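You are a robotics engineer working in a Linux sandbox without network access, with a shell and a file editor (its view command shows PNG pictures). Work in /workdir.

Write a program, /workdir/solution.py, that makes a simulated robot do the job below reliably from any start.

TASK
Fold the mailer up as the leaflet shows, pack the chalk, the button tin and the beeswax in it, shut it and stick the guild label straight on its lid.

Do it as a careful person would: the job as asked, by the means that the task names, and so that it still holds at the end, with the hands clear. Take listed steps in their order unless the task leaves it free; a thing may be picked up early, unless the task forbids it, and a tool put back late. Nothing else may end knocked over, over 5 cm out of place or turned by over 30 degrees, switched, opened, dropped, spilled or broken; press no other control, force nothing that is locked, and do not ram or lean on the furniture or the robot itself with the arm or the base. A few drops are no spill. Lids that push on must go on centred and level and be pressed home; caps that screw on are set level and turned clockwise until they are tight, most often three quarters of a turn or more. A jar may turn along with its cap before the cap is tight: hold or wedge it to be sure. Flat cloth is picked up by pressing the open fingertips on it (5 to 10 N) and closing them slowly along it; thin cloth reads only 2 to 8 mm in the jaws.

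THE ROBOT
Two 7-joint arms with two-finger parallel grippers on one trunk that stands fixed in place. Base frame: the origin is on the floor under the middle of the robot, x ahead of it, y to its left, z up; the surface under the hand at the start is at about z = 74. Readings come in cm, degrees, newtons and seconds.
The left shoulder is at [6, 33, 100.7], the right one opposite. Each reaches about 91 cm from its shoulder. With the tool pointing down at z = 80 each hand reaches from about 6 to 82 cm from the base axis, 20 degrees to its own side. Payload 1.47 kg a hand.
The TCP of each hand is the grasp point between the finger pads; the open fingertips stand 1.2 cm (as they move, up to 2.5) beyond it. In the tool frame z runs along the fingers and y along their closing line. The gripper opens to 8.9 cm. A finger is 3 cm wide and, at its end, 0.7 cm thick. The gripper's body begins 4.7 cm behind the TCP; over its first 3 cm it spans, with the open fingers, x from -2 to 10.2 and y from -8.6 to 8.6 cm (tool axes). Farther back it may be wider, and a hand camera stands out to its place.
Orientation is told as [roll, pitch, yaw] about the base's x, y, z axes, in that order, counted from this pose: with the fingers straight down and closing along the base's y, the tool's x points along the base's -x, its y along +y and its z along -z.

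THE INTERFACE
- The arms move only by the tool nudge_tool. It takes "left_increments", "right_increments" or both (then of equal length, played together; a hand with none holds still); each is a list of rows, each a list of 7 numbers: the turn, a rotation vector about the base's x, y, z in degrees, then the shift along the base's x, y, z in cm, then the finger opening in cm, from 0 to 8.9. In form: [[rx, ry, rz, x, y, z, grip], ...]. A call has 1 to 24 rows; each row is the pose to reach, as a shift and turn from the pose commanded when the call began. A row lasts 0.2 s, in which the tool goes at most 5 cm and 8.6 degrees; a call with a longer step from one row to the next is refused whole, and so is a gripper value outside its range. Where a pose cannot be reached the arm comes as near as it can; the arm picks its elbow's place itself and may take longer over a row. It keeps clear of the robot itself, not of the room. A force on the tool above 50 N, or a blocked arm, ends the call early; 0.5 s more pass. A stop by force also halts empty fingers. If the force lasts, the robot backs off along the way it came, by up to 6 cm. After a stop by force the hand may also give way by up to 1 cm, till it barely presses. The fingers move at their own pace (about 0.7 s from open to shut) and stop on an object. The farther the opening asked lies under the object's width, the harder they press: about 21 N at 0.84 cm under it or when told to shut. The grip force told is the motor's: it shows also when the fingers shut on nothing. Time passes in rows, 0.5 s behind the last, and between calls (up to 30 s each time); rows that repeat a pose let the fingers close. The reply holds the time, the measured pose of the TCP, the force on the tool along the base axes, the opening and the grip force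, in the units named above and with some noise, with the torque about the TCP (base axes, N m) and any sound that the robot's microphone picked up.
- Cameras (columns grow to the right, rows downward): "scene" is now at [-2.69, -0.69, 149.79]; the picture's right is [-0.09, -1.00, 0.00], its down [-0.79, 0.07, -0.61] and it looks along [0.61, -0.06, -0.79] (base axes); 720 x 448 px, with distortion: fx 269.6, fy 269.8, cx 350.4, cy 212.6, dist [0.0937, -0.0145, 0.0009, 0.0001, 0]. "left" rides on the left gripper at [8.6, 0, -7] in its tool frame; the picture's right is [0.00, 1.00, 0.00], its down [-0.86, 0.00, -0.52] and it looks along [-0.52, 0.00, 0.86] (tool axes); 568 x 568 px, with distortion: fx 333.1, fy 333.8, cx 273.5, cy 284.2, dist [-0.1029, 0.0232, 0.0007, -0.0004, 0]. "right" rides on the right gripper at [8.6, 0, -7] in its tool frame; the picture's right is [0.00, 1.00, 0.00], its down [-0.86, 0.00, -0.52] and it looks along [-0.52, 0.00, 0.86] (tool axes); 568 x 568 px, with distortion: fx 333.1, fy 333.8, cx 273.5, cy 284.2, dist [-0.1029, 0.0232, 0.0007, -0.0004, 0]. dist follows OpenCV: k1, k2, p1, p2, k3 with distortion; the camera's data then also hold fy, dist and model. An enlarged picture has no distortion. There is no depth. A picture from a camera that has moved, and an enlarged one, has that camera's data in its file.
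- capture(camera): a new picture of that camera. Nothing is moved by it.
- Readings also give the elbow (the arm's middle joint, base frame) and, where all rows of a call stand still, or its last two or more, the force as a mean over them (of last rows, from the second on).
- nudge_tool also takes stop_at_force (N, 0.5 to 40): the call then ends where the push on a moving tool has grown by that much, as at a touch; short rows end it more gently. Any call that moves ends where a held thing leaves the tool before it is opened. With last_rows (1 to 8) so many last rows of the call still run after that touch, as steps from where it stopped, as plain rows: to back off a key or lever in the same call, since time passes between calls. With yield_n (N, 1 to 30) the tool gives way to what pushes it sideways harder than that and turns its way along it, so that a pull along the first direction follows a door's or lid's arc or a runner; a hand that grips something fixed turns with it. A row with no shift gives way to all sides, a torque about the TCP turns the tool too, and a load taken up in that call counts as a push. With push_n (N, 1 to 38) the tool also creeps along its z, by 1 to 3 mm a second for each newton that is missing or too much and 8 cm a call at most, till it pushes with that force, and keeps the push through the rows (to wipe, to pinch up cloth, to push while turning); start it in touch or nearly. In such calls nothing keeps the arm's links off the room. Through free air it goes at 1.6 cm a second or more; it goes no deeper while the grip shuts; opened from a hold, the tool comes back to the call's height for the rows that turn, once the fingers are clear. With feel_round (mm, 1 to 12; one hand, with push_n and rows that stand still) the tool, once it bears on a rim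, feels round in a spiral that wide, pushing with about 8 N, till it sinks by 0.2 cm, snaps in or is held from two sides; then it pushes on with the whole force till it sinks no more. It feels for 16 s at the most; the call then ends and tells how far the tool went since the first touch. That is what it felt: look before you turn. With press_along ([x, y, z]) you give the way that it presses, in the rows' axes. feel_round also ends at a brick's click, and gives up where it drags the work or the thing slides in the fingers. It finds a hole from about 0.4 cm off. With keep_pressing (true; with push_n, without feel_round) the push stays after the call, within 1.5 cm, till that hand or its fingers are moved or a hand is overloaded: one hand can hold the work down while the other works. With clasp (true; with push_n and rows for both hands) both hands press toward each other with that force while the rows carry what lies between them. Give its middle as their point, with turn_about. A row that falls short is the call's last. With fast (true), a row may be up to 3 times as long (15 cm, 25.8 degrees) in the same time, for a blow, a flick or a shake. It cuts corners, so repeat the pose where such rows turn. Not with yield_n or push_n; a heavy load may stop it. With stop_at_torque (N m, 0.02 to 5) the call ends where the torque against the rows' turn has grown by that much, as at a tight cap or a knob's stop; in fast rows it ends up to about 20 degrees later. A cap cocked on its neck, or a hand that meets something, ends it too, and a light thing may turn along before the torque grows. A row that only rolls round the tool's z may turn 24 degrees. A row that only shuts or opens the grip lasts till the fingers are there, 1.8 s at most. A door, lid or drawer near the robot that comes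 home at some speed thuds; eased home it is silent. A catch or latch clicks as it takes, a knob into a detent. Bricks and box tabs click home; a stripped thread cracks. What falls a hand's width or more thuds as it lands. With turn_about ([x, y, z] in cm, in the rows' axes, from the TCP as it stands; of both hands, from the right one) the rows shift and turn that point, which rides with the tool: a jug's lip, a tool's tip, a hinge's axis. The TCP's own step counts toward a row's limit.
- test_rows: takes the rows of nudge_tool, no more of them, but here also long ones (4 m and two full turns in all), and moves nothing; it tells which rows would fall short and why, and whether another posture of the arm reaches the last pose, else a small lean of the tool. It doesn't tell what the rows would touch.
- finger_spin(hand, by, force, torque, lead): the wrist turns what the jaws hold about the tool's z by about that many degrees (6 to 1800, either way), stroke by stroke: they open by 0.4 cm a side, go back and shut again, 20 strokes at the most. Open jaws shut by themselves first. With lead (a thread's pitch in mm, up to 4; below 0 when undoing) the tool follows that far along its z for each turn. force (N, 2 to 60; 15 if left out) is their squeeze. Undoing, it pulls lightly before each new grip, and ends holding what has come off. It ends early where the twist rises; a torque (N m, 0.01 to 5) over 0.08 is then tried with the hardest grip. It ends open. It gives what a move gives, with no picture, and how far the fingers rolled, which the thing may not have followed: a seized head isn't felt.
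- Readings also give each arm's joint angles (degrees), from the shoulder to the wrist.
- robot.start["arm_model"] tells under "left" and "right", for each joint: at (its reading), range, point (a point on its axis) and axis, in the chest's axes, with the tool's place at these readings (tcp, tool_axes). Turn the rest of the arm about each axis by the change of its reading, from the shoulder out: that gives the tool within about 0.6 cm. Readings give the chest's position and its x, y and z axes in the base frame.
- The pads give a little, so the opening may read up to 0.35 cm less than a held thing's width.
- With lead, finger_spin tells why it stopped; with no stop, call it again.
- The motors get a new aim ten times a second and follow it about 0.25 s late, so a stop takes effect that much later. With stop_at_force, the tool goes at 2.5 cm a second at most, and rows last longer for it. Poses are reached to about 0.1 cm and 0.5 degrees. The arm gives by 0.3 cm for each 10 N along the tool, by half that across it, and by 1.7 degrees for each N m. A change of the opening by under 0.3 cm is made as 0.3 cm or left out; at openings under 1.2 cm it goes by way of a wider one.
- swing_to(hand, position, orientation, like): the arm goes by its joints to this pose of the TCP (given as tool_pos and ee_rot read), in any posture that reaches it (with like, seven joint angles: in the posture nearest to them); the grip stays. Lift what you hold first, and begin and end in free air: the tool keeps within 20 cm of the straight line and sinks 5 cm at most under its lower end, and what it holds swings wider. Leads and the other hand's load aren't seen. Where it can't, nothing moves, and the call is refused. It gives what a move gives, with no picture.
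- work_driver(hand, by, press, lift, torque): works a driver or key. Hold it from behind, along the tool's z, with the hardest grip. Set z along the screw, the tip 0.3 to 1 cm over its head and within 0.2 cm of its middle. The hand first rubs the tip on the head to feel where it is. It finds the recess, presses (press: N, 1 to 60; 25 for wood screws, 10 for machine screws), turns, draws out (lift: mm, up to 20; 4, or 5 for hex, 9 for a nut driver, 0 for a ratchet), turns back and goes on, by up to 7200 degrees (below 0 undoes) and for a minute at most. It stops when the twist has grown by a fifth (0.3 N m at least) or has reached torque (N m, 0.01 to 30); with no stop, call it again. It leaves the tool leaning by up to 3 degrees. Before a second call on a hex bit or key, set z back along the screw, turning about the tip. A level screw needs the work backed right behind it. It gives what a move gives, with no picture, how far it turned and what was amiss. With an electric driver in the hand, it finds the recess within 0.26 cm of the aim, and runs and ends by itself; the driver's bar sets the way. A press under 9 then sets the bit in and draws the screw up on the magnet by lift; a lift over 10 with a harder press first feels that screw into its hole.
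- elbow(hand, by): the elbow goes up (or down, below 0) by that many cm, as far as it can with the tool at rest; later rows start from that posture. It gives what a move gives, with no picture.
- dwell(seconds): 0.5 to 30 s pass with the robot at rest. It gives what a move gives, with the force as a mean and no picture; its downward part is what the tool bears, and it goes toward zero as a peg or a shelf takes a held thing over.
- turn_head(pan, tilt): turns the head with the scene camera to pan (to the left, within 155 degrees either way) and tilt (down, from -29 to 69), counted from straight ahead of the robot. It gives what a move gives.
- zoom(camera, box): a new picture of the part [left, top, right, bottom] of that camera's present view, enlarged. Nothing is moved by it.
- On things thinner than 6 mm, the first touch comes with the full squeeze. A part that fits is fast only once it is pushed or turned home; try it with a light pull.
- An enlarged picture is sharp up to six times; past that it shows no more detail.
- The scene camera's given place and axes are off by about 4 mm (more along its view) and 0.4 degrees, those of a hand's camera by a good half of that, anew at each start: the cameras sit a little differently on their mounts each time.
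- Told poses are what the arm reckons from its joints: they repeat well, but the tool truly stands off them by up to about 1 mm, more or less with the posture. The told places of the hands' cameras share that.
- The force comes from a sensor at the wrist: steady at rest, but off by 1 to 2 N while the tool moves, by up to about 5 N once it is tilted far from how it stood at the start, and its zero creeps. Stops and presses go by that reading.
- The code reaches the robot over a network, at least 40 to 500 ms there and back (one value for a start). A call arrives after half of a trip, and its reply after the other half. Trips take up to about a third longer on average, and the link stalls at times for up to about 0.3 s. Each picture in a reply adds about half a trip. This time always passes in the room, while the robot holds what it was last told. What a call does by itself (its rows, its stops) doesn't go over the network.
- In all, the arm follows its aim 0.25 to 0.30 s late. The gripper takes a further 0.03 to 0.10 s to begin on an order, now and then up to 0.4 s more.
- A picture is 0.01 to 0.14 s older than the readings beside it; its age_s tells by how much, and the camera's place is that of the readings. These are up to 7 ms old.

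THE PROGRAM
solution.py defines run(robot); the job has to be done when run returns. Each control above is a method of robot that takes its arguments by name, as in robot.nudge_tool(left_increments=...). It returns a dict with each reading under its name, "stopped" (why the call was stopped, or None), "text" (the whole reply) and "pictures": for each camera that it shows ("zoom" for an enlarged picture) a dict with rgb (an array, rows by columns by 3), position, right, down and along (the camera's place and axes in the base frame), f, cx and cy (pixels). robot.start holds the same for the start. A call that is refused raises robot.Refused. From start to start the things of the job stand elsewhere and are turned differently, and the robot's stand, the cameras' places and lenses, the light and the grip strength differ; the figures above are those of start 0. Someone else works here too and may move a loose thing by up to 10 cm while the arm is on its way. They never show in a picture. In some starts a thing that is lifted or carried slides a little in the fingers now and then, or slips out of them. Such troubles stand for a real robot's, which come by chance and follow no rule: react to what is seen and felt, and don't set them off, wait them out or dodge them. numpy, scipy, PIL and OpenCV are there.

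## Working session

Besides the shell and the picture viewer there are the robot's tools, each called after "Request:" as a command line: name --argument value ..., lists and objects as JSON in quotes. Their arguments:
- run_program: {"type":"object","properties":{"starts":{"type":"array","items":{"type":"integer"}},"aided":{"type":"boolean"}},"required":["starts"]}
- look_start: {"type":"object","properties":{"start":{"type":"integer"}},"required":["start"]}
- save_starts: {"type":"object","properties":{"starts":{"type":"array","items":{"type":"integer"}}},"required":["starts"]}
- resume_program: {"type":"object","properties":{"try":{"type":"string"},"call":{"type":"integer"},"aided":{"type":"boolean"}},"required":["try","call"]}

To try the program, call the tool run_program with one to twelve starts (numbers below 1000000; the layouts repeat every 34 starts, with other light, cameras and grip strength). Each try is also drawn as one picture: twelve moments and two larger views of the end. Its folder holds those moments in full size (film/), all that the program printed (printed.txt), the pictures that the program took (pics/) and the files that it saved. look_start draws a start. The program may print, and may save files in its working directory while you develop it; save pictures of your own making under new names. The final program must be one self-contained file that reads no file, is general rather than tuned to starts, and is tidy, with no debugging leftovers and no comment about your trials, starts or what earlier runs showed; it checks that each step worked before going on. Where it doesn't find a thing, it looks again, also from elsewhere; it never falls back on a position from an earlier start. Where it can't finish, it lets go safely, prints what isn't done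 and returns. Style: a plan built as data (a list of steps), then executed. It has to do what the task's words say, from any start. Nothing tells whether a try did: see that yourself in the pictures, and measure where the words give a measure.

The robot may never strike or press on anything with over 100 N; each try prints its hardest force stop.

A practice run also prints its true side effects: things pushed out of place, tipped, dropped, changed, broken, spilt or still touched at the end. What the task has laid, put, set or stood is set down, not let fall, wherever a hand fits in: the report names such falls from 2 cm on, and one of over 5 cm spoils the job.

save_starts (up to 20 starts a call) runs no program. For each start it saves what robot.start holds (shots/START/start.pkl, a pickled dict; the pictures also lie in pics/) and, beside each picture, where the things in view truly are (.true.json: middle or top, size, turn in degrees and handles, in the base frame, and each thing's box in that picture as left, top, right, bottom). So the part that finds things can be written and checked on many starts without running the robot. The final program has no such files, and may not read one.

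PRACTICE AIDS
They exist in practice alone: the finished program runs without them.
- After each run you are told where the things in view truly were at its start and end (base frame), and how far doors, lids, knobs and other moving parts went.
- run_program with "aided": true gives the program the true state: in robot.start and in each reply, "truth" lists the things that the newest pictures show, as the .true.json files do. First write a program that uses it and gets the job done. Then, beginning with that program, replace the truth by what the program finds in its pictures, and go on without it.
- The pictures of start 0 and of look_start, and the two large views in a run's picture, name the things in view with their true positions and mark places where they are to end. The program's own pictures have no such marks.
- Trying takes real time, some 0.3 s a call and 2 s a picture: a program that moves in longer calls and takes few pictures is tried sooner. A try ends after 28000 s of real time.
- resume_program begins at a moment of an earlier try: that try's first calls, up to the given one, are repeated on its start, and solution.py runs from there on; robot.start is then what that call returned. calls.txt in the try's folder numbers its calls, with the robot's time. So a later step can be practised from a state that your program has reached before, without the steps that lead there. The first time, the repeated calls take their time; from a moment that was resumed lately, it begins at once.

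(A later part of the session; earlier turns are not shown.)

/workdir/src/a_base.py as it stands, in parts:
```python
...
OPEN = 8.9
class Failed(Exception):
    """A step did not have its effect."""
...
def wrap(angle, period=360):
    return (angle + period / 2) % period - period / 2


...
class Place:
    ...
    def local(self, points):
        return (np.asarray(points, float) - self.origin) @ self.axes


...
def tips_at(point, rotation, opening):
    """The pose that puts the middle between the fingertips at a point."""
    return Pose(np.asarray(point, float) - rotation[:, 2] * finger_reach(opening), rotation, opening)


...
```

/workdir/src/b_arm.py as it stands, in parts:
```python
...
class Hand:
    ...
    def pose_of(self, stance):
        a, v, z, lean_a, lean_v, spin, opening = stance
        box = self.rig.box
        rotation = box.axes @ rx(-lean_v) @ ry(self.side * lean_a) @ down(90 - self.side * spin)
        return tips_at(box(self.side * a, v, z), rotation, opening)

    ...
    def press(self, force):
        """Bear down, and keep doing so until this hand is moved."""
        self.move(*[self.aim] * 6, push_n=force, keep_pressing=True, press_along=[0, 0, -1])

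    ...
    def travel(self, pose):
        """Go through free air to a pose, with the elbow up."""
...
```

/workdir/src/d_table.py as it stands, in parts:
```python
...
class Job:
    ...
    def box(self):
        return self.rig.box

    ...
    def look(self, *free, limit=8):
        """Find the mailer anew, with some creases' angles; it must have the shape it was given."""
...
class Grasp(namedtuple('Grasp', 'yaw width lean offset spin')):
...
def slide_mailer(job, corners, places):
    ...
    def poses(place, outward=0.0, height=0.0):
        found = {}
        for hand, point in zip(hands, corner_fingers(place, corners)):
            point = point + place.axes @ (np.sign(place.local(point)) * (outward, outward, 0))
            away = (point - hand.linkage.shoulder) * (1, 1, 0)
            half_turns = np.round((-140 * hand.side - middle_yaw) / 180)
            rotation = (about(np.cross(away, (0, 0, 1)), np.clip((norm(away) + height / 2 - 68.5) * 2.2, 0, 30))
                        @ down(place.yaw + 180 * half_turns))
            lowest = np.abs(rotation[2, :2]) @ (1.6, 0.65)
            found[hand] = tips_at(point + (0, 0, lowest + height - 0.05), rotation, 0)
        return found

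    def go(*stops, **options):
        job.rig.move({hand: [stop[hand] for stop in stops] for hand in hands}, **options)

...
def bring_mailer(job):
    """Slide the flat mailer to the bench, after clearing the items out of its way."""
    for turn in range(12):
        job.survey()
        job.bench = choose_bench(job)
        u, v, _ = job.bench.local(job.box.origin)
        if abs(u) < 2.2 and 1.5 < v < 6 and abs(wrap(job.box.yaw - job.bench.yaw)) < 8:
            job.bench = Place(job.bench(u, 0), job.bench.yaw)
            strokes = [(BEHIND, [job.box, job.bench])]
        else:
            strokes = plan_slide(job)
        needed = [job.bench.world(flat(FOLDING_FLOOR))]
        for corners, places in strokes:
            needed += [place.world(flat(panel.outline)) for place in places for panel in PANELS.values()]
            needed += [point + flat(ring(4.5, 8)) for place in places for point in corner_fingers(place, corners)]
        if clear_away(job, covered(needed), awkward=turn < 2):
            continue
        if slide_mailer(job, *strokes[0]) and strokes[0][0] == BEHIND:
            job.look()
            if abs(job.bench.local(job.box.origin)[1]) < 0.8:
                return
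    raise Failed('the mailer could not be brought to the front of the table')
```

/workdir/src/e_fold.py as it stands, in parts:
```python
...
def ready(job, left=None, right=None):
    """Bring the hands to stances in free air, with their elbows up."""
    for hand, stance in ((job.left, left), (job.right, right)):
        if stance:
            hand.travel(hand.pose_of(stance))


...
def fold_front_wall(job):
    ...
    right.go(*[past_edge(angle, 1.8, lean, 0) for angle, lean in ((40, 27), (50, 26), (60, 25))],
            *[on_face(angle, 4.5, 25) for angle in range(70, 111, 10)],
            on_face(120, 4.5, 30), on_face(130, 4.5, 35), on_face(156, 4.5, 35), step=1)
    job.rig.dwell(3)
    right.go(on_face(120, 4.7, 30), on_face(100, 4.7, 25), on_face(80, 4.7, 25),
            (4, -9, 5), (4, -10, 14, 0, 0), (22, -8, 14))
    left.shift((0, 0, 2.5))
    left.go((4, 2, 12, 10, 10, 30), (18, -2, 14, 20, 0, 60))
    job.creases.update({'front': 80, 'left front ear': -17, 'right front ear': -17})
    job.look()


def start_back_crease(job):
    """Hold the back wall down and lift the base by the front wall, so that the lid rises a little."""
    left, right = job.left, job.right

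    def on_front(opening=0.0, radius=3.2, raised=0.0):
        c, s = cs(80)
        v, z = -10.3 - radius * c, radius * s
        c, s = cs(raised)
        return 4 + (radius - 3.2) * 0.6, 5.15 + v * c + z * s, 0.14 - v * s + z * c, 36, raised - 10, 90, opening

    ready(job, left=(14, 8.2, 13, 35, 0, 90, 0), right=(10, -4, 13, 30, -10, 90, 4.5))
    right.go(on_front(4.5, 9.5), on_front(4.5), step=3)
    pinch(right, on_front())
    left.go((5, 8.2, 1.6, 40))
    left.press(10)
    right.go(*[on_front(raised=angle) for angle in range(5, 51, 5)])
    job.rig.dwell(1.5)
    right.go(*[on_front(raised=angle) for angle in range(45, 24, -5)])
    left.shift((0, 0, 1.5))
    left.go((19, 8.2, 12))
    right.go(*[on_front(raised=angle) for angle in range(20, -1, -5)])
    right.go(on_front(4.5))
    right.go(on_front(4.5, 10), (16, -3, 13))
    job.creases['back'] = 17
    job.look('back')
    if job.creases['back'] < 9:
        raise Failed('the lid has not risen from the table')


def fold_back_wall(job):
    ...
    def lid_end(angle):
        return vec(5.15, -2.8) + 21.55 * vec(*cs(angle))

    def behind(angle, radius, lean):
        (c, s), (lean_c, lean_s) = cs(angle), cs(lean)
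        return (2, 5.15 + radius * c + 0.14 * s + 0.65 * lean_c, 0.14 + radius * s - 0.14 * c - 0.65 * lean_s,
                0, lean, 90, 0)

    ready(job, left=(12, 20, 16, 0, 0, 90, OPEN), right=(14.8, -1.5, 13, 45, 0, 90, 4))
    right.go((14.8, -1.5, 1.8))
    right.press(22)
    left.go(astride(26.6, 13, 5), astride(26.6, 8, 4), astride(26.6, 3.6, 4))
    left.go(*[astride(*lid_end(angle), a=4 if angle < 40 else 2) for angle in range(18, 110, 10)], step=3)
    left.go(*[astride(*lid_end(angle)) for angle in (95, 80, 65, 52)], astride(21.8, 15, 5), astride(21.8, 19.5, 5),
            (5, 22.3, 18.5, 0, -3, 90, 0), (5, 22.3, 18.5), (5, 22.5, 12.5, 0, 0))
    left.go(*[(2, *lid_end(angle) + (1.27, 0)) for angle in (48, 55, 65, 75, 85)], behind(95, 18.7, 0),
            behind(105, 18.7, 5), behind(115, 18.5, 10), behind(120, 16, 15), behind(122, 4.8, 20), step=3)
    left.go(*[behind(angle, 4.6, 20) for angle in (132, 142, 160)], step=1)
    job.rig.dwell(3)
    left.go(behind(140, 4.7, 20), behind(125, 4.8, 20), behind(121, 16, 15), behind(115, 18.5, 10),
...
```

Request:
run_program --starts '[2,14,1]' --aided true

```text
start 2: the program ran to its end; ended at 243 s after 110 calls; force stops 0; side effects: none; picture: runs/066_start2/film.png
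truly, at the start (base frame, cm): mailer middle [52.9, 1.6, 74.1], turned -90.0 degrees; chalk middle [74.9, 25.7, 74.8], turned -118.0 degrees; mailer inside top [53.3, 1.6, 74.3], turned -90.0 degrees; button tin middle [59.6, 41.2, 74.8], turned 105.0 degrees; beeswax middle [65.1, 22.5, 74.8], turned -157.0 degrees; guild label middle [55.4, -39.6, 81.6], turned -74.0 degrees; mailer right inner wall middle [52.7, -17.5, 74.1], turned to -0.0 degrees (shut 90.0, open 0.0); mailer right wall top middle [52.7, -14.2, 74.1], turned to -0.0 degrees (shut 90.0, open 0.0); mailer right outer wall middle [52.8, -10.8, 74.1], turned to -0.0 degrees (shut 90.0, open 0.0); mailer right back ear middle [60.8, -9.7, 74.1], turned to 0.0 degrees (shut 90.0, open 0.0); label feeder middle [60.5, -38.1, 77.7], turned -74.0 degrees; mailer right front ear middle [44.7, -9.6, 74.1], turned to -0.0 degrees (shut 90.0, open 0.0); mailer left inner wall middle [53.0, 20.7, 74.1], turned to -0.0 degrees (shut 90.0, open 0.0); mailer right lid wing middle [69.0, -9.0, 74.1], turned to 0.0 degrees (shut 90.0, open 0.0); mailer left wall top middle [53.0, 17.4, 74.1], turned to -0.0 degrees (shut 90.0, open 0.0); mailer left outer wall middle [53.0, 14.0, 74.1], turned to -0.0 degrees (shut 90.0, open 0.0)
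truly, at the end (base frame, cm): mailer middle [46.3, 0.9, 75.8], turned -86.0 degrees; chalk middle [72.3, 29.9, 74.8], turned -138.0 degrees; mailer inside top [46.7, 0.9, 75.8], turned -86.0 degrees; button tin middle [59.6, 41.2, 74.8], turned 105.0 degrees; beeswax middle [63.4, 30.3, 74.8], turned -77.0 degrees; guild label middle [55.4, -39.6, 81.6], turned -74.0 degrees; mailer right front ear middle [42.2, -10.7, 80.3], turned to -8.9 degrees (shut 90.0, open 0.0); mailer right inner wall middle [47.7, -18.2, 75.9], turned to 0.1 degrees (shut 90.0, open 0.0); mailer right wall top middle [47.5, -14.9, 75.8], turned to -0.1 degrees (shut 90.0, open 0.0); mailer left inner wall middle [44.9, 19.9, 75.8], turned to 0.0 degrees (shut 90.0, open 0.0); mailer right outer wall middle [47.2, -11.5, 75.8], turned to 0.5 degrees (shut 90.0, open 0.0); mailer left wall top middle [45.2, 16.6, 75.8], turned to 0.0 degrees (shut 90.0, open 0.0); label feeder middle [60.5, -38.1, 77.7], turned -74.0 degrees; mailer left front ear middle [40.5, 11.7, 80.3], turned to -8.9 degrees (shut 90.0, open 0.0); mailer left outer wall middle [45.4, 13.2, 75.8], turned to 0.3 degrees (shut 90.0, open 0.0); mailer left back ear middle [53.3, 12.6, 74.2], turned to 0.5 degrees (shut 90.0, open 0.0)
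truly, parts that move: mailer right inner wall turns from 90 (shut) to 0 (open) degrees: -0 at the start, -0 to 0.1 on the way, 0.1 at the end; mailer right wall top turns from 90 (shut) to 0 (open) degrees: -0 at the start, -0.2 to -0 on the way, -0.1 at the end; mailer right outer wall turns from 90 (shut) to 0 (open) degrees: -0 at the start, -0 to 0.6 on the way, 0.5 at the end; mailer right back ear turns from 90 (shut) to 0 (open) degrees: 0 at the start, 0 to 0.2 on the way, 0.2 at the end; mailer right front ear turns from 90 (shut) to 0 (open) degrees: -0 at the start, -24.9 to -0 on the way, -8.9 at the end; mailer left inner wall turns from 90 (shut) to 0 (open) degrees: -0 at the start, -0 to -0 on the way, 0 at the end; mailer right lid wing turns from 90 (shut) to 0 (open) degrees: 0 at the start, 0 to 0.2 on the way, 0.2 at the end; mailer left wall top turns from 90 (shut) to 0 (open) degrees: -0 at the start, -0 to 0.1 on the way, 0 at the end
Trouble on trying to start the back crease: the lid has not risen from the table
FAILED at 3 start the back crease call 110

start 14: the program ran to its end; ended at 230 s after 113 calls; force stops 0; side effects: none; picture: runs/066_start14/film.png
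truly, at the start (base frame, cm): mailer middle [52.7, 9.4, 74.1], turned -96.0 degrees; chalk middle [61.5, 39.1, 74.8], turned -49.0 degrees; mailer inside top [53.1, 9.3, 74.3], turned -96.0 degrees; button tin middle [76.9, 29.6, 74.8], turned 76.0 degrees; beeswax middle [82.0, 21.3, 74.8], turned -107.0 degrees; guild label middle [51.2, -29.5, 81.6], turned -96.0 degrees; mailer left front ear middle [45.9, 21.4, 74.1], turned to -0.0 degrees (shut 90.0, open 0.0); mailer left inner wall middle [54.7, 28.3, 74.1], turned to -0.0 degrees (shut 90.0, open 0.0); mailer left wall top middle [54.3, 25.1, 74.1], turned to -0.0 degrees (shut 90.0, open 0.0); mailer left outer wall middle [54.0, 21.7, 74.1], turned to -0.0 degrees (shut 90.0, open 0.0); mailer right front ear middle [43.6, -1.0, 74.1], turned to -0.0 degrees (shut 90.0, open 0.0); mailer front wall middle [44.6, 10.2, 74.1], turned to 0.0 degrees (shut 90.0, open 0.0); mailer right inner wall middle [50.8, -9.6, 74.1], turned to -0.0 degrees (shut 90.0, open 0.0); mailer left back ear middle [61.9, 19.7, 74.1], turned to 0.0 degrees (shut 90.0, open 0.0); mailer right wall top middle [51.1, -6.3, 74.1], turned to -0.0 degrees (shut 90.0, open 0.0); mailer right outer wall middle [51.5, -3.0, 74.1], turned to -0.0 degrees (shut 90.0, open 0.0)
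truly, at the end (base frame, cm): mailer middle [45.1, 7.0, 75.8], turned -89.0 degrees; chalk middle [61.5, 39.1, 74.8], turned -49.0 degrees; mailer inside top [45.6, 7.0, 75.8], turned -89.0 degrees; button tin middle [68.0, 44.7, 74.8], turned 131.0 degrees; beeswax middle [75.0, 38.8, 74.8], turned -70.0 degrees; guild label middle [51.2, -29.5, 81.6], turned -96.0 degrees; mailer right front ear middle [40.4, -4.4, 80.4], turned to -11.2 degrees (shut 90.0, open 0.0); mailer right inner wall middle [45.6, -12.1, 75.9], turned to 0.0 degrees (shut 90.0, open 0.0); mailer right wall top middle [45.5, -8.8, 75.8], turned to 0.0 degrees (shut 90.0, open 0.0); mailer left inner wall middle [44.8, 26.0, 75.9], turned to 0.0 degrees (shut 90.0, open 0.0); mailer right outer wall middle [45.4, -5.4, 75.8], turned to 0.2 degrees (shut 90.0, open 0.0); label feeder middle [56.4, -30.1, 77.7], turned -96.0 degrees; mailer left wall top middle [44.8, 22.7, 75.8], turned to 0.0 degrees (shut 90.0, open 0.0); mailer left front ear middle [39.9, 18.1, 80.4], turned to -11.2 degrees (shut 90.0, open 0.0); mailer left outer wall middle [44.9, 19.4, 75.8], turned to 0.3 degrees (shut 90.0, open 0.0); mailer left back ear middle [52.7, 18.4, 74.2], turned to 0.6 degrees (shut 90.0, open 0.0)
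truly, parts that move: mailer left front ear turns from 90 (shut) to 0 (open) degrees: -0 at the start, -27.9 to -0 on the way, -11.2 at the end; mailer left inner wall turns from 90 (shut) to 0 (open) degrees: -0 at the start, -0 to -0 on the way, 0 at the end; mailer left wall top turns from 90 (shut) to 0 (open) degrees: -0 at the start, -0 to -0 on the way, 0 at the end; mailer left outer wall turns from 90 (shut) to 0 (open) degrees: -0 at the start, -0 to 0.5 on the way, 0.3 at the end; mailer right front ear turns from 90 (shut) to 0 (open) degrees: -0 at the start, -27.9 to -0 on the way, -11.2 at the end; mailer front wall turns from 90 (shut) to 0 (open) degrees: 0 at the start, 0 to 147 on the way, 78.1 at the end; mailer right inner wall turns from 90 (shut) to 0 (open) degrees: -0 at the start, -0 to -0 on the way, 0 at the end; mailer left back ear turns from 90 (shut) to 0 (open) degrees: 0 at the start, 0 to 0.7 on the way, 0.6 at the end
Trouble on trying to start the back crease: the lid has not risen from the table
FAILED at 3 start the back crease call 113

start 1: the program ran to its end; ended at 244 s after 123 calls; force stops 0; side effects: none; picture: runs/066_start1/film.png
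truly, at the start (base frame, cm): mailer middle [56.4, -10.1, 74.1], turned -126.0 degrees; chalk middle [74.9, 15.7, 74.8], turned 89.0 degrees; mailer inside top [56.8, -10.4, 74.3], turned -126.0 degrees; button tin middle [56.9, 22.8, 74.8], turned -39.0 degrees; beeswax middle [81.5, 10.7, 74.8], turned -165.0 degrees; guild label middle [56.8, -37.8, 81.6], turned -94.0 degrees; label feeder middle [62.1, -38.2, 77.7], turned -94.0 degrees; mailer right inner wall middle [45.3, -25.7, 74.1], turned to -0.0 degrees (shut 90.0, open 0.0); mailer right wall top middle [47.2, -23.0, 74.1], turned to -0.0 degrees (shut 90.0, open 0.0); mailer right back ear middle [56.4, -24.0, 74.1], turned to 0.0 degrees (shut 90.0, open 0.0); mailer right outer wall middle [49.2, -20.2, 74.1], turned to -0.0 degrees (shut 90.0, open 0.0); mailer right lid wing middle [63.6, -28.1, 74.1], turned to 0.0 degrees (shut 90.0, open 0.0); mailer right front ear middle [43.3, -14.6, 74.1], turned to -0.0 degrees (shut 90.0, open 0.0); mailer back wall middle [63.1, -14.9, 74.1], turned to -0.0 degrees (shut 90.0, open 0.0); mailer lid middle [69.7, -19.6, 74.1], turned to -0.0 degrees (shut 90.0, open 0.0); mailer left front ear middle [56.4, 3.7, 74.1], turned to -0.0 degrees (shut 90.0, open 0.0)
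truly, at the end (base frame, cm): mailer middle [48.6, 1.0, 75.8], turned -87.0 degrees; chalk middle [66.8, 30.2, 74.8], turned 42.0 degrees; mailer inside top [49.0, 1.1, 75.8], turned -87.0 degrees; button tin middle [57.4, 33.8, 74.8], turned 23.0 degrees; beeswax middle [75.6, 29.2, 74.8], turned -78.0 degrees; guild label middle [56.8, -37.8, 81.6], turned -94.0 degrees; mailer right front ear middle [44.4, -10.5, 80.3], turned to -8.0 degrees (shut 90.0, open 0.0); mailer right inner wall middle [49.8, -18.0, 75.8], turned to 0.1 degrees (shut 90.0, open 0.0); mailer right wall top middle [49.6, -14.7, 75.8], turned to -0.1 degrees (shut 90.0, open 0.0); mailer left inner wall middle [47.5, 20.1, 75.9], turned to 0.0 degrees (shut 90.0, open 0.0); mailer right outer wall middle [49.4, -11.3, 75.8], turned to 0.3 degrees (shut 90.0, open 0.0); mailer left wall top middle [47.7, 16.8, 75.8], turned to 0.0 degrees (shut 90.0, open 0.0); label feeder middle [62.1, -38.2, 77.7], turned -94.0 degrees; mailer left front ear middle [43.0, 12.0, 80.3], turned to -8.0 degrees (shut 90.0, open 0.0); mailer left outer wall middle [47.9, 13.4, 75.8], turned to 0.5 degrees (shut 90.0, open 0.0); mailer left back ear middle [55.7, 12.7, 74.2], turned to 0.9 degrees (shut 90.0, open 0.0)
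truly, parts that move: mailer right inner wall turns from 90 (shut) to 0 (open) degrees: -0 at the start, -0 to 0.1 on the way, 0.1 at the end; mailer right wall top turns from 90 (shut) to 0 (open) degrees: -0 at the start, -0.1 to 0.2 on the way, -0.1 at the end; mailer right back ear turns from 90 (shut) to 0 (open) degrees: 0 at the start, 0 to 0.2 on the way, 0.2 at the end; mailer right outer wall turns from 90 (shut) to 0 (open) degrees: -0 at the start, -0 to 0.4 on the way, 0.3 at the end; mailer right lid wing turns from 90 (shut) to 0 (open) degrees: 0 at the start, 0 to 0 on the way, 0 at the end; mailer right front ear turns from 90 (shut) to 0 (open) degrees: -0 at the start, -23.6 to 0.1 on the way, -8 at the end; mailer back wall turns from 90 (shut) to 0 (open) degrees: -0 at the start, -0 to 47.5 on the way, 18.1 at the end; mailer lid turns from 90 (shut) to 0 (open) degrees: -0 at the start, -0 to 1.9 on the way, 0.1 at the end
Trouble on trying to start the back crease: the lid has not risen from the table
FAILED at 3 start the back crease call 123
```

```bash
cd /workdir; sed -n '/slide_mailer/,$p' runs/066_start2/log.txt | tail -52 | cut -c1-170; grep -h -E "pick_up:2[0-9].* w|fingers|see mailer" runs/066_start14/log.txt runs/066_start1/log.txt | grep -v -E "w[6-8]\." | cut -c1-140
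```

```text
  see mailer: err [-0.25  0.1 ] 0.2 [50.65  1.9 ] -92.8 {} misfit 0.8 | 
  see button tin: err [-0.3   0.35] -0.0
  see beeswax: err [-0.2  0.4] -1.0
  see chalk: err [-0.3   0.18] 3.0
65 t145 sw slide_mailer:24  l(17.02,7.62,12.87) F(0,0,0) w0.00 
66 t148 sw slide_mailer:24  r(17.16,7.50,12.93) F(-0,0,0) w0.00 
67 t150 nu slide_mailer:25  l(16.97,7.58,2.90) F(-0,0,0) w0.00 r(17.05,7.58,3.07) F(0,0,0) w0.00 
  see mailer: err [-0.35  0.  ] 0.4 [50.55  1.8 ] -92.6 {} misfit 1.3 | 
69 t153 nu slide_mailer:29  l(17.13,7.55,0.44) F(0,0,0) w0.00 r(17.12,7.57,0.50) F(-0,0,-0) w0.00 
70 t156 nu slide_mailer:30  l(15.58,6.08,-0.04) F(0,0,0) w0.00 r(15.64,6.12,0.03) F(0,1,0) w0.00 
71 t157 nu slide_mailer:31  l(15.75,0.68,-0.04) F(0,0,0) w0.00 r(15.35,2.18,0.27) F(-0,3,5) w0.00 
72 t159 nu slide_mailer:32  l(16.64,1.35,12.90) F(-0,-0,-0) w0.00 r(16.22,2.89,12.94) F(-0,0,-1) w0.00 
  see mailer: err [-0.3   0.05] 0.4 [46.6   1.55] -86.6 {} misfit 1.3 | 
== 2 fold the front wall up call 73
74 t163 sw fold_front_wall:19  l(9.02,2.02,12.98) F(0,0,-0) w0.00 
75 t165 nu fold_front_wall:19  l(9.03,2.03,13.03) F(0,0,0) w4.00 
76 t168 sw fold_front_wall:19  r(11.97,-12.98,12.95) F(0,0,0) w0.00 
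77 t170 nu fold_front_wall:20  l(-3.06,1.46,1.14) F(1,0,3) w4.00 r(7.98,-13.00,8.01) F(0,0,0) w0.00 
78 t172 nu fold_front_wall:21  l(-3.14,1.47,1.09) F(7,-6,26) w4.20 
79 t174 nu fold_front_wall:22  r(3.96,-12.08,-3.41) F(0,0,0) w0.00 
80 t178 nu fold_front_wall:23  r(4.09,-10.58,0.38) F(1,-3,-3) w0.00 fw=25
81 t182 nu fold_front_wall:25  r(3.90,-1.81,2.48) F(5,-9,16) w0.00 fw=142 lfe=-13 rfe=-13
82 t186 dw fold_front_wall:28  l(-3.25,1.64,1.05) F(5,-4,26) w4.20 r(3.90,-1.65,2.31) F(3,-6,11) w0.00 fw=146 lfe=-25 rfe=-25
83 t190 nu fold_front_wall:29  r(22.00,-8.09,14.06) F(0,0,0) w0.00 fw=83 rfe=-9
84 t191 nu fold_front_wall:31  l(-2.96,1.45,2.14) F(0,0,-0) w4.00 fw=83 rfe=-9 >> stopped in row 1 (left hand): the held thing left the tool; the commanded pose is now th
85 t192 nu fold_front_wall:31  l(-3.11,1.54,3.59) F(0,0,0) w4.00 fw=83 rfe=-9
86 t196 nu fold_front_wall:32  l(17.94,-2.04,13.99) F(0,0,0) w4.00 fw=83 lfe=-9 rfe=-9
  see mailer: err [-0.4   0.12] -0.4 [46.7   1.42] -86.4 {} misfit 0.7 | fw=83 lfe=-9 rfe=-9
== 3 start the back crease call 87
88 t199 sw start_back_crease:10  l(14.07,8.18,13.02) F(-0,0,0) w4.00 lfe=-9 rfe=-9
89 t201 nu start_back_crease:10  l(14.05,8.18,13.00) F(-0,0,0) w0.00 lfe=-9 rfe=-9
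90 t203 sw start_back_crease:10  r(9.95,-3.96,12.88) F(0,0,-0) w0.00 fw=83 rfe=-9
91 t204 nu start_back_crease:10  r(10.01,-3.98,12.97) F(0,0,0) w4.48 fw=83 rfe=-9
92 t207 nu start_back_crease:11  r(4.02,-5.65,3.35) F(0,0,0) w4.48 fw=83 lfe=-9 rfe=-9
93 t209 nu start_back_crease:12  r(4.10,-5.65,3.39) F(0,0,0) w0.28 fw=80 lfe=-9 rfe=-9
94 t211 nu start_back_crease:13  l(5.00,8.12,1.56) F(-0,0,0) w0.00 fw=80 rfe=-9
95 t213 nu start_back_crease:14  l(5.01,8.13,1.22) F(2,-4,10) w0.00 fw=80 rfe=-9
96 t216 nu start_back_crease:15  r(4.17,0.53,10.45) F(2,-2,-1) w0.31 bw=46 fw=82 lfe=-9 lid=2 rfe=-9
97 t219 dw start_back_crease:16  l(4.94,8.33,1.33) F(-0,-0,9) w0.00 r(4.14,0.55,10.46) F(2,-1,-2) w0.31 bw=46 fw=82 lfe=-9 lid=2 rfe=-9
98 t221 nu start_back_crease:17  r(4.02,-3.20,7.66) F(-1,3,-2) w0.31 bw=25 fw=79 rfe=-9
99 t223 nu start_back_crease:18  l(5.05,8.17,2.19) F(-0,0,-0) w0.00 bw=24 fw=80 rfe=-9
100 t225 nu start_back_crease:19  l(18.91,8.18,11.98) F(-0,0,0) w0.00 bw=24 fw=80 rfe=-9
101 t227 nu start_back_crease:20  r(4.08,-5.67,3.35) F(0,-0,-0) w0.28 bw=19 fw=80 rfe=-9
102 t228 nu start_back_crease:21  r(4.01,-5.66,3.23) F(0,0,0) w4.48 bw=18 fw=80 rfe=-9
103 t231 nu start_back_crease:22  r(15.97,-2.92,13.03) F(0,0,0) w4.48 lfe=-9 rfe=-9
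  see mailer: err [1.8  0.12] 0.3 [48.1   1.02] -85.7 {'back': -6} misfit 23.8 | lfe=-9 rfe=-9
105 t234 nu let_go:7  l(19.30,7.10,11.95) F(-0,0,-0) w1.99 lfe=-9 rfe=-9
106 t236 nu let_go:8  l(23.83,7.17,17.36) F(-0,0,-0) w1.99 fw=77 lfe=-9 rfe=-9
107 t238 nu let_go:9  l(29.79,7.63,25.26) F(-0,0,-0) w1.99 bw=18 fw=77 lfe=-9 rfe=-9
108 t240 nu let_go:7  r(15.55,-4.64,13.33) F(0,0,0) w6.47 bw=18 fw=77 lfe=-9 rfe=-9
109 t241 nu let_go:8  r(19.71,-5.65,18.90) F(0,0,0) w6.47 fw=77 rfe=-9
110 t243 nu let_go:9  r(25.73,-6.14,26.82) F(0,0,-0) w6.47 lfe=-9 rfe=-9
  fingers [-0.19  1.02  0.  ]
  fingers [0.01 0.96 0.  ]
  fingers [-0.2  -0.21  0.34]
  fingers [ 0.04 -0.02  1.08]
  see mailer: err [0.07 0.07] 0.4 [52.78  9.48] -95.6 {} misfit 0.6 | 
30 t67 nu pick_up:23  l(14.57,28.01,1.48) F(-1,-1,0) w4.14 
43 t90 nu pick_up:23  l(22.37,22.31,1.36) F(-0,-1,-0) w4.44 
  see mailer: err [0.05 0.03] 0.9 [52.75  9.43] -95.1 {} misfit 0.6 | 
  see mailer: err [-0.  0.] 0.6 [52.7  9.4] -95.4 {} misfit 4.3 | 
  see mailer: err [0.02 0.15] 0.5 [50.02  7.95] -93.5 {} misfit 0.7 | 
  see mailer: err [-0.02  0.  ] 0.5 [49.98  7.8 ] -93.5 {} misfit 1.1 | 
  see mailer: err [-0.1   0.05] 0.1 [46.    7.75] -89.9 {} misfit 1.1 | 
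  see mailer: err [-0.12  0.  ] 0.5 [45.98  7.6 ] -89.5 {} misfit 0.5 | fw=84 lfe=-11 rfe=-11
  see mailer: err [2.05 0.05] 1.0 [47.15  7.05] -88.0 {'back': -7} misfit 22.9 | fw=78 rfe=-11
  fingers [0.72 0.23 0.  ]
  fingers [ 0.78 -0.11  0.  ]
  fingers [ 0.07  0.06 -0.17]
  fingers [-0.26 -0.3   0.26]
  see mailer: err [-0.08 -0.1 ] 0.1 [ 56.32 -10.2 ] -125.9 {} misfit 0.1 | 
26 t60 nu pick_up:23  l(31.74,8.20,1.64) F(0,0,-1) w4.17 
40 t83 nu pick_up:23  l(31.79,-0.22,1.65) F(0,0,-0) w5.80 
53 t103 nu pick_up:23  l(27.10,-18.83,1.47) F(0,-0,-1) w4.56 
  see mailer: err [-0.1  -0.13] 0.2 [ 56.3  -10.23] -125.8 {} misfit 0.1 | 
  see mailer: err [-0.2  -0.15] 0.3 [ 56.2  -10.25] -125.7 {} misfit 0.9 | 
  see mailer: err [-0.25 -0.  ] 0.1 [52.25  2.  ] -92.9 {} misfit 0.4 | 
  see mailer: err [-0.3  0. ] 0.2 [52.2  2. ] -92.8 {} misfit 1.0 | 
  see mailer: err [-0.25  0.07] 0.2 [48.95  1.77] -87.8 {} misfit 1.2 | 
  see mailer: err [-0.25  0.05] 0.4 [49.05  1.65] -87.6 {} misfit 0.8 | fw=82 lfe=-8 rfe=-8
  see mailer: err [1.93 0.1 ] 0.6 [50.53  1.1 ] -86.4 {'back': -6} misfit 22.5 | lfe=-8 rfe=-8
```

```bash
cd /workdir; python3 - <<'E'
s=open('src/e_fold.py').read()
s=s.replace("""    job.creases['back'] = 17
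    job.look('back')
    if job.creases['back'] < 9:
        raise Failed('the lid has not risen from the table')
""","""    right.travel(right.pose_of((14.8, -1.5, 13, 45, 0, 90, 4)))
    right.go((14.8, -1.5, 1.8))
    right.press(22)
    job.creases['back'] = 17
    job.look('back')
    if job.creases['back'] < 9:
        raise Failed('the lid has not risen from the table')
""")
s=s.replace('''    """Hold the back wall down and lift the base by the front wall, so that the lid rises a little."""''','''    """Hold the back wall down and lift the base by the front wall; pressed flat again, it raises the lid."""''')
s=s.replace("""    ready(job, left=(12, 20, 16, 0, 0, 90, OPEN), right=(14.8, -1.5, 13, 45, 0, 90, 4))
    right.go((14.8, -1.5, 1.8))
    right.press(22)
""","""    ready(job, left=(12, 20, 16, 0, 0, 90, OPEN))
""")
s=s.replace("""    right.go(on_front(4.5, 10), (16, -3, 13))
    right.travel(right.pose_of((14.8, -1.5, 13, 45, 0, 90, 4)))
""","""    right.go(on_front(4.5, 10), (16, -3, 13))
    ready(job, right=(14.8, -1.5, 13, 45, 0, 90, 4))
""")
s=s.replace("'left front ear': -17, 'right front ear': -17","'left front ear': -9, 'right front ear': -9")
open('src/e_fold.py','w').write(s)
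s=open('src/d_table.py').read()
s=s.replace("""            lowest = np.abs(rotation[2, :2]) @ (1.6, 0.65)
            found[hand] = tips_at(point + (0, 0, lowest + height - 0.05), rotation, 0)
""","""            lowest = np.abs(rotation[2, :2]) @ (1.6, 0.65)
            bearing = np.interp(point[0] - job.edge, (1.5, 3), (0, 0.2))
            found[hand] = tips_at(point + (0, 0, lowest + height - bearing), rotation, 0)
""")
s=s.replace("""            job.look()
            if abs(job.bench.local(job.box.origin)[1]) < 0.8:
                return
""","""            job.look()
            error = job.bench.local(job.box.origin)[1] - 0.1
            if abs(error) < 0.7 and abs(wrap(job.box.yaw - job.bench.yaw)) < 1.5:
                job.rig.head_error = job.rig.head_error + error * job.bench.axes[:, 1]
                return job.look()
""")
s=s.replace('''    """Slide the flat mailer to the bench, after clearing the items out of its way."""''','''    """Slide the flat mailer to the bench, after clearing the items out of its way.

    The last push leaves it at a known distance, by which the head's camera is set right once more.
    """''')
open('src/d_table.py','w').write(s)
E
dev/mk "Job.look.__kwdefaults__['limit']=1e3"; dev/dry 2 1 5
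```

```text
built
2 bench [46.  2.] t 181 calls 94
  park chalk [75. 26.] > [72. 30.]
  park beeswax [65. 22.] > [64. 30.]
  slide (-1, 1) 53,2,-90 > 51,2,-90 > 49,2,-90
  slide (1, 1) 49,2,-90 > 46,2,-90 > 46,2,-90
   fold_front_wall:43 hh(1.2, 'pad', 'pad')
   fold_front_wall:47 hh(1.5, 'link', 'cam')
```

Request:
run_program --starts '[2,14,1]' --aided true

```text
start 2: the program ran to its end; ended at 549 s after 248 calls; force stops 0; side effects: beeswax was let fall 4 cm into its place; picture: runs/067_start2/film.png
truly, at the start (base frame, cm): mailer middle [52.9, 1.6, 74.1], turned -90.0 degrees; chalk middle [74.9, 25.7, 74.8], turned -118.0 degrees; mailer inside top [53.3, 1.6, 74.3], turned -90.0 degrees; button tin middle [59.6, 41.2, 74.8], turned 105.0 degrees; beeswax middle [65.1, 22.5, 74.8], turned -157.0 degrees; guild label middle [55.4, -39.6, 81.6], turned -74.0 degrees; mailer right inner wall middle [52.7, -17.5, 74.1], turned to -0.0 degrees (shut 90.0, open 0.0); mailer right wall top middle [52.7, -14.2, 74.1], turned to -0.0 degrees (shut 90.0, open 0.0); mailer right outer wall middle [52.8, -10.8, 74.1], turned to -0.0 degrees (shut 90.0, open 0.0); mailer right back ear middle [60.8, -9.7, 74.1], turned to 0.0 degrees (shut 90.0, open 0.0); label feeder middle [60.5, -38.1, 77.7], turned -74.0 degrees; mailer right front ear middle [44.7, -9.6, 74.1], turned to -0.0 degrees (shut 90.0, open 0.0); mailer left inner wall middle [53.0, 20.7, 74.1], turned to -0.0 degrees (shut 90.0, open 0.0); mailer right lid wing middle [69.0, -9.0, 74.1], turned to 0.0 degrees (shut 90.0, open 0.0); mailer left wall top middle [53.0, 17.4, 74.1], turned to -0.0 degrees (shut 90.0, open 0.0); mailer left outer wall middle [53.0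, 14.0, 74.1], turned to -0.0 degrees (shut 90.0, open 0.0)
truly, at the end (base frame, cm): mailer middle [37.5, -14.2, 74.1], turned -80.0 degrees; chalk middle [37.0, -14.3, 76.5], turned -167.0 degrees; mailer inside top [37.9, -14.1, 74.3], turned -80.0 degrees; button tin middle [39.2, -11.8, 75.1], turned 59.0 degrees; beeswax middle [40.7, -20.0, 75.1], turned -109.0 degrees; guild label middle [55.4, -39.6, 81.6], turned -74.0 degrees; mailer left lid wing middle [42.9, -2.6, 85.0], turned to 0.8 degrees (shut 90.0, open 0.0); mailer right lid wing middle [46.7, -23.1, 85.0], turned to 0.0 degrees (shut 90.0, open 0.0); mailer left wall top middle [35.1, -1.3, 79.3], turned to 42.4 degrees (shut 90.0, open 0.0); mailer left inner wall middle [35.6, -3.9, 80.8], turned to 62.7 degrees (shut 90.0, open 0.0); mailer right inner wall middle [39.6, -25.7, 80.7], turned to 71.7 degrees (shut 90.0, open 0.0); mailer right wall top middle [40.0, -27.9, 78.6], turned to 28.7 degrees (shut 90.0, open 0.0); mailer tuck flap middle [46.3, -12.5, 92.5], turned to 0.4 degrees (shut 90.0, open 0.0); mailer left outer wall middle [35.4, -3.1, 76.5], turned to 51.3 degrees (shut 90.0, open 0.0); mailer left front ear middle [32.5, -5.6, 77.3], turned to 81.0 degrees (shut 90.0, open 0.0); mailer left back ear middle [39.3, -4.3, 77.5], turned to 80.9 degrees (shut 90.0, open 0.0)
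truly, parts that move: mailer right inner wall turns from 90 (shut) to 0 (open) degrees: -0 at the start, -0 to 121.3 on the way, 71.7 at the end; mailer right wall top turns from 90 (shut) to 0 (open) degrees: -0 at the start, -0 to 63.4 on the way, 28.7 at the end; mailer right outer wall turns from 90 (shut) to 0 (open) degrees: -0 at the start, -0.2 to 90.4 on the way, 41.9 at the end; mailer right back ear turns from 90 (shut) to 0 (open) degrees: 0 at the start, -19.6 to 140 on the way, 77.3 at the end; mailer right front ear turns from 90 (shut) to 0 (open) degrees: -0 at the start, -26.6 to 143.7 on the way, 77.1 at the end; mailer left inner wall turns from 90 (shut) to 0 (open) degrees: -0 at the start, -0 to 110.8 on the way, 62.7 at the end; mailer right lid wing turns from 90 (shut) to 0 (open) degrees: 0 at the start, 0 to 0 on the way, 0 at the end; mailer left wall top turns from 90 (shut) to 0 (open) degrees: -0 at the start, -0 to 76.8 on the way, 42.4 at the end
Trouble on trying to fold the tuck flap: the right arm does not reach its place
FAILED at 12 fold the tuck flap call 248

start 14: the program ran to its end; ended at 471 s after 227 calls; force stops 0; side effects: none; picture: runs/067_start14/film.png
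truly, at the start (base frame, cm): mailer middle [52.7, 9.4, 74.1], turned -96.0 degrees; chalk middle [61.5, 39.1, 74.8], turned -49.0 degrees; mailer inside top [53.1, 9.3, 74.3], turned -96.0 degrees; button tin middle [76.9, 29.6, 74.8], turned 76.0 degrees; beeswax middle [82.0, 21.3, 74.8], turned -107.0 degrees; guild label middle [51.2, -29.5, 81.6], turned -96.0 degrees; mailer left front ear middle [45.9, 21.4, 74.1], turned to -0.0 degrees (shut 90.0, open 0.0); mailer left inner wall middle [54.7, 28.3, 74.1], turned to -0.0 degrees (shut 90.0, open 0.0); mailer left wall top middle [54.3, 25.1, 74.1], turned to -0.0 degrees (shut 90.0, open 0.0); mailer left outer wall middle [54.0, 21.7, 74.1], turned to -0.0 degrees (shut 90.0, open 0.0); mailer right front ear middle [43.6, -1.0, 74.1], turned to -0.0 degrees (shut 90.0, open 0.0); mailer front wall middle [44.6, 10.2, 74.1], turned to 0.0 degrees (shut 90.0, open 0.0); mailer right inner wall middle [50.8, -9.6, 74.1], turned to -0.0 degrees (shut 90.0, open 0.0); mailer left back ear middle [61.9, 19.7, 74.1], turned to 0.0 degrees (shut 90.0, open 0.0); mailer right wall top middle [51.1, -6.3, 74.1], turned to -0.0 degrees (shut 90.0, open 0.0); mailer right outer wall middle [51.5, -3.0, 74.1], turned to -0.0 degrees (shut 90.0, open 0.0)
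truly, at the end (base frame, cm): mailer middle [71.5, 31.2, 79.8], turned -36.0 degrees; chalk middle [61.2, 38.8, 74.8], turned -54.0 degrees; mailer inside top [71.6, 31.4, 79.5], turned -36.0 degrees; button tin middle [68.2, 44.8, 74.8], turned 131.0 degrees; guild label middle [51.2, -29.5, 81.6], turned -96.0 degrees; mailer left wall top middle [63.9, 42.8, 82.5], turned to 34.8 degrees (shut 90.0, open 0.0); mailer left front ear middle [65.6, 38.1, 84.8], turned to 83.0 degrees (shut 90.0, open 0.0); label feeder middle [56.4, -30.1, 77.7], turned -96.0 degrees; mailer left outer wall middle [63.9, 39.6, 81.5], turned to 51.8 degrees (shut 90.0, open 0.0); mailer left inner wall middle [67.0, 42.4, 82.7], turned to 67.5 degrees (shut 90.0, open 0.0); mailer front wall middle [72.6, 31.8, 86.1], turned to 80.6 degrees (shut 90.0, open 0.0)
truly, parts that move: mailer left front ear turns from 90 (shut) to 0 (open) degrees: -0 at the start, -27.9 to 144.9 on the way, 83 at the end; mailer left inner wall turns from 90 (shut) to 0 (open) degrees: -0 at the start, -0 to 117.5 on the way, 67.5 at the end; mailer left wall top turns from 90 (shut) to 0 (open) degrees: -0 at the start, -0 to 65.8 on the way, 34.8 at the end; mailer left outer wall turns from 90 (shut) to 0 (open) degrees: -0 at the start, -0.1 to 90.3 on the way, 51.8 at the end; mailer right front ear turns from 90 (shut) to 0 (open) degrees: -0 at the start, -27.9 to 141.4 on the way, 78.4 at the end; mailer front wall turns from 90 (shut) to 0 (open) degrees: 0 at the start, 0 to 146.8 on the way, 80.6 at the end; mailer right inner wall turns from 90 (shut) to 0 (open) degrees: -0 at the start, -0 to 121.5 on the way, 71.3 at the end; mailer left back ear turns from 90 (shut) to 0 (open) degrees: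 0 at the start, -24.8 to 138.9 on the way, 83.9 at the end
Trouble on trying to pack the button tin: the button tin is not to be found
FAILED at 9 pack the button tin call 227

start 1: the program ran to its end; ended at 375 s after 184 calls; force stops 0; side effects: none; picture: runs/067_start1/film.png
truly, at the start (base frame, cm): mailer middle [56.4, -10.1, 74.1], turned -126.0 degrees; chalk middle [74.9, 15.7, 74.8], turned 89.0 degrees; mailer inside top [56.8, -10.4, 74.3], turned -126.0 degrees; button tin middle [56.9, 22.8, 74.8], turned -39.0 degrees; beeswax middle [81.5, 10.7, 74.8], turned -165.0 degrees; guild label middle [56.8, -37.8, 81.6], turned -94.0 degrees; label feeder middle [62.1, -38.2, 77.7], turned -94.0 degrees; mailer right inner wall middle [45.3, -25.7, 74.1], turned to -0.0 degrees (shut 90.0, open 0.0); mailer right wall top middle [47.2, -23.0, 74.1], turned to -0.0 degrees (shut 90.0, open 0.0); mailer right back ear middle [56.4, -24.0, 74.1], turned to 0.0 degrees (shut 90.0, open 0.0); mailer right outer wall middle [49.2, -20.2, 74.1], turned to -0.0 degrees (shut 90.0, open 0.0); mailer right lid wing middle [63.6, -28.1, 74.1], turned to 0.0 degrees (shut 90.0, open 0.0); mailer right front ear middle [43.3, -14.6, 74.1], turned to -0.0 degrees (shut 90.0, open 0.0); mailer back wall middle [63.1, -14.9, 74.1], turned to -0.0 degrees (shut 90.0, open 0.0); mailer lid middle [69.7, -19.6, 74.1], turned to -0.0 degrees (shut 90.0, open 0.0); mailer left front ear middle [56.4, 3.7, 74.1], turned to -0.0 degrees (shut 90.0, open 0.0)
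truly, at the end (base frame, cm): mailer middle [43.7, -1.8, 74.1], turned -82.0 degrees; chalk middle [66.8, 30.2, 74.8], turned 43.0 degrees; mailer inside top [44.1, -1.7, 74.3], turned -82.0 degrees; button tin middle [57.3, 33.9, 74.8], turned 23.0 degrees; beeswax middle [75.7, 29.2, 74.8], turned -138.0 degrees; guild label middle [56.8, -37.8, 81.6], turned -94.0 degrees; mailer right inner wall middle [45.9, -17.0, 78.8], turned to 61.1 degrees (shut 90.0, open 0.0); mailer right lid wing middle [52.7, -11.1, 85.0], turned to 0.1 degrees (shut 90.0, open 0.0); mailer right wall top middle [45.9, -17.2, 75.7], turned to 24.6 degrees (shut 90.0, open 0.0); mailer right front ear middle [41.6, -11.7, 77.4], turned to 76.6 degrees (shut 90.0, open 0.0); mailer right back ear middle [48.9, -11.1, 77.4], turned to 64.7 degrees (shut 90.0, open 0.0); mailer right outer wall middle [45.5, -14.0, 74.8], turned to 12.5 degrees (shut 90.0, open 0.0); mailer tuck flap middle [52.8, -0.5, 92.5], turned to 0.5 degrees (shut 90.0, open 0.0); mailer left lid wing middle [49.7, 9.6, 85.0], turned to 0.6 degrees (shut 90.0, open 0.0); mailer lid middle [51.2, -0.7, 85.0], turned to 0.6 degrees (shut 90.0, open 0.0); mailer front wall middle [38.1, -2.6, 77.1], turned to 79.3 degrees (shut 90.0, open 0.0)
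truly, parts that move: mailer right inner wall turns from 90 (shut) to 0 (open) degrees: -0 at the start, -0 to 122 on the way, 61.1 at the end; mailer right wall top turns from 90 (shut) to 0 (open) degrees: -0 at the start, -0 to 63.5 on the way, 24.6 at the end; mailer right back ear turns from 90 (shut) to 0 (open) degrees: 0 at the start, -21.3 to 141.7 on the way, 64.7 at the end; mailer right outer wall turns from 90 (shut) to 0 (open) degrees: -0 at the start, -0.2 to 90.4 on the way, 12.5 at the end; mailer right lid wing turns from 90 (shut) to 0 (open) degrees: 0 at the start, 0 to 0.1 on the way, 0.1 at the end; mailer right front ear turns from 90 (shut) to 0 (open) degrees: -0 at the start, -22.4 to 143.2 on the way, 76.6 at the end; mailer back wall turns from 90 (shut) to 0 (open) degrees: -0 at the start, -0 to 146 on the way, 77.2 at the end; mailer lid turns from 90 (shut) to 0 (open) degrees: -0 at the start, -0.5 to 9.4 on the way, 0.6 at the end
Trouble on trying to fold the left ears in: the right hand has not got hold of the mailer
FAILED at 7 fold the left ears in call 184
```

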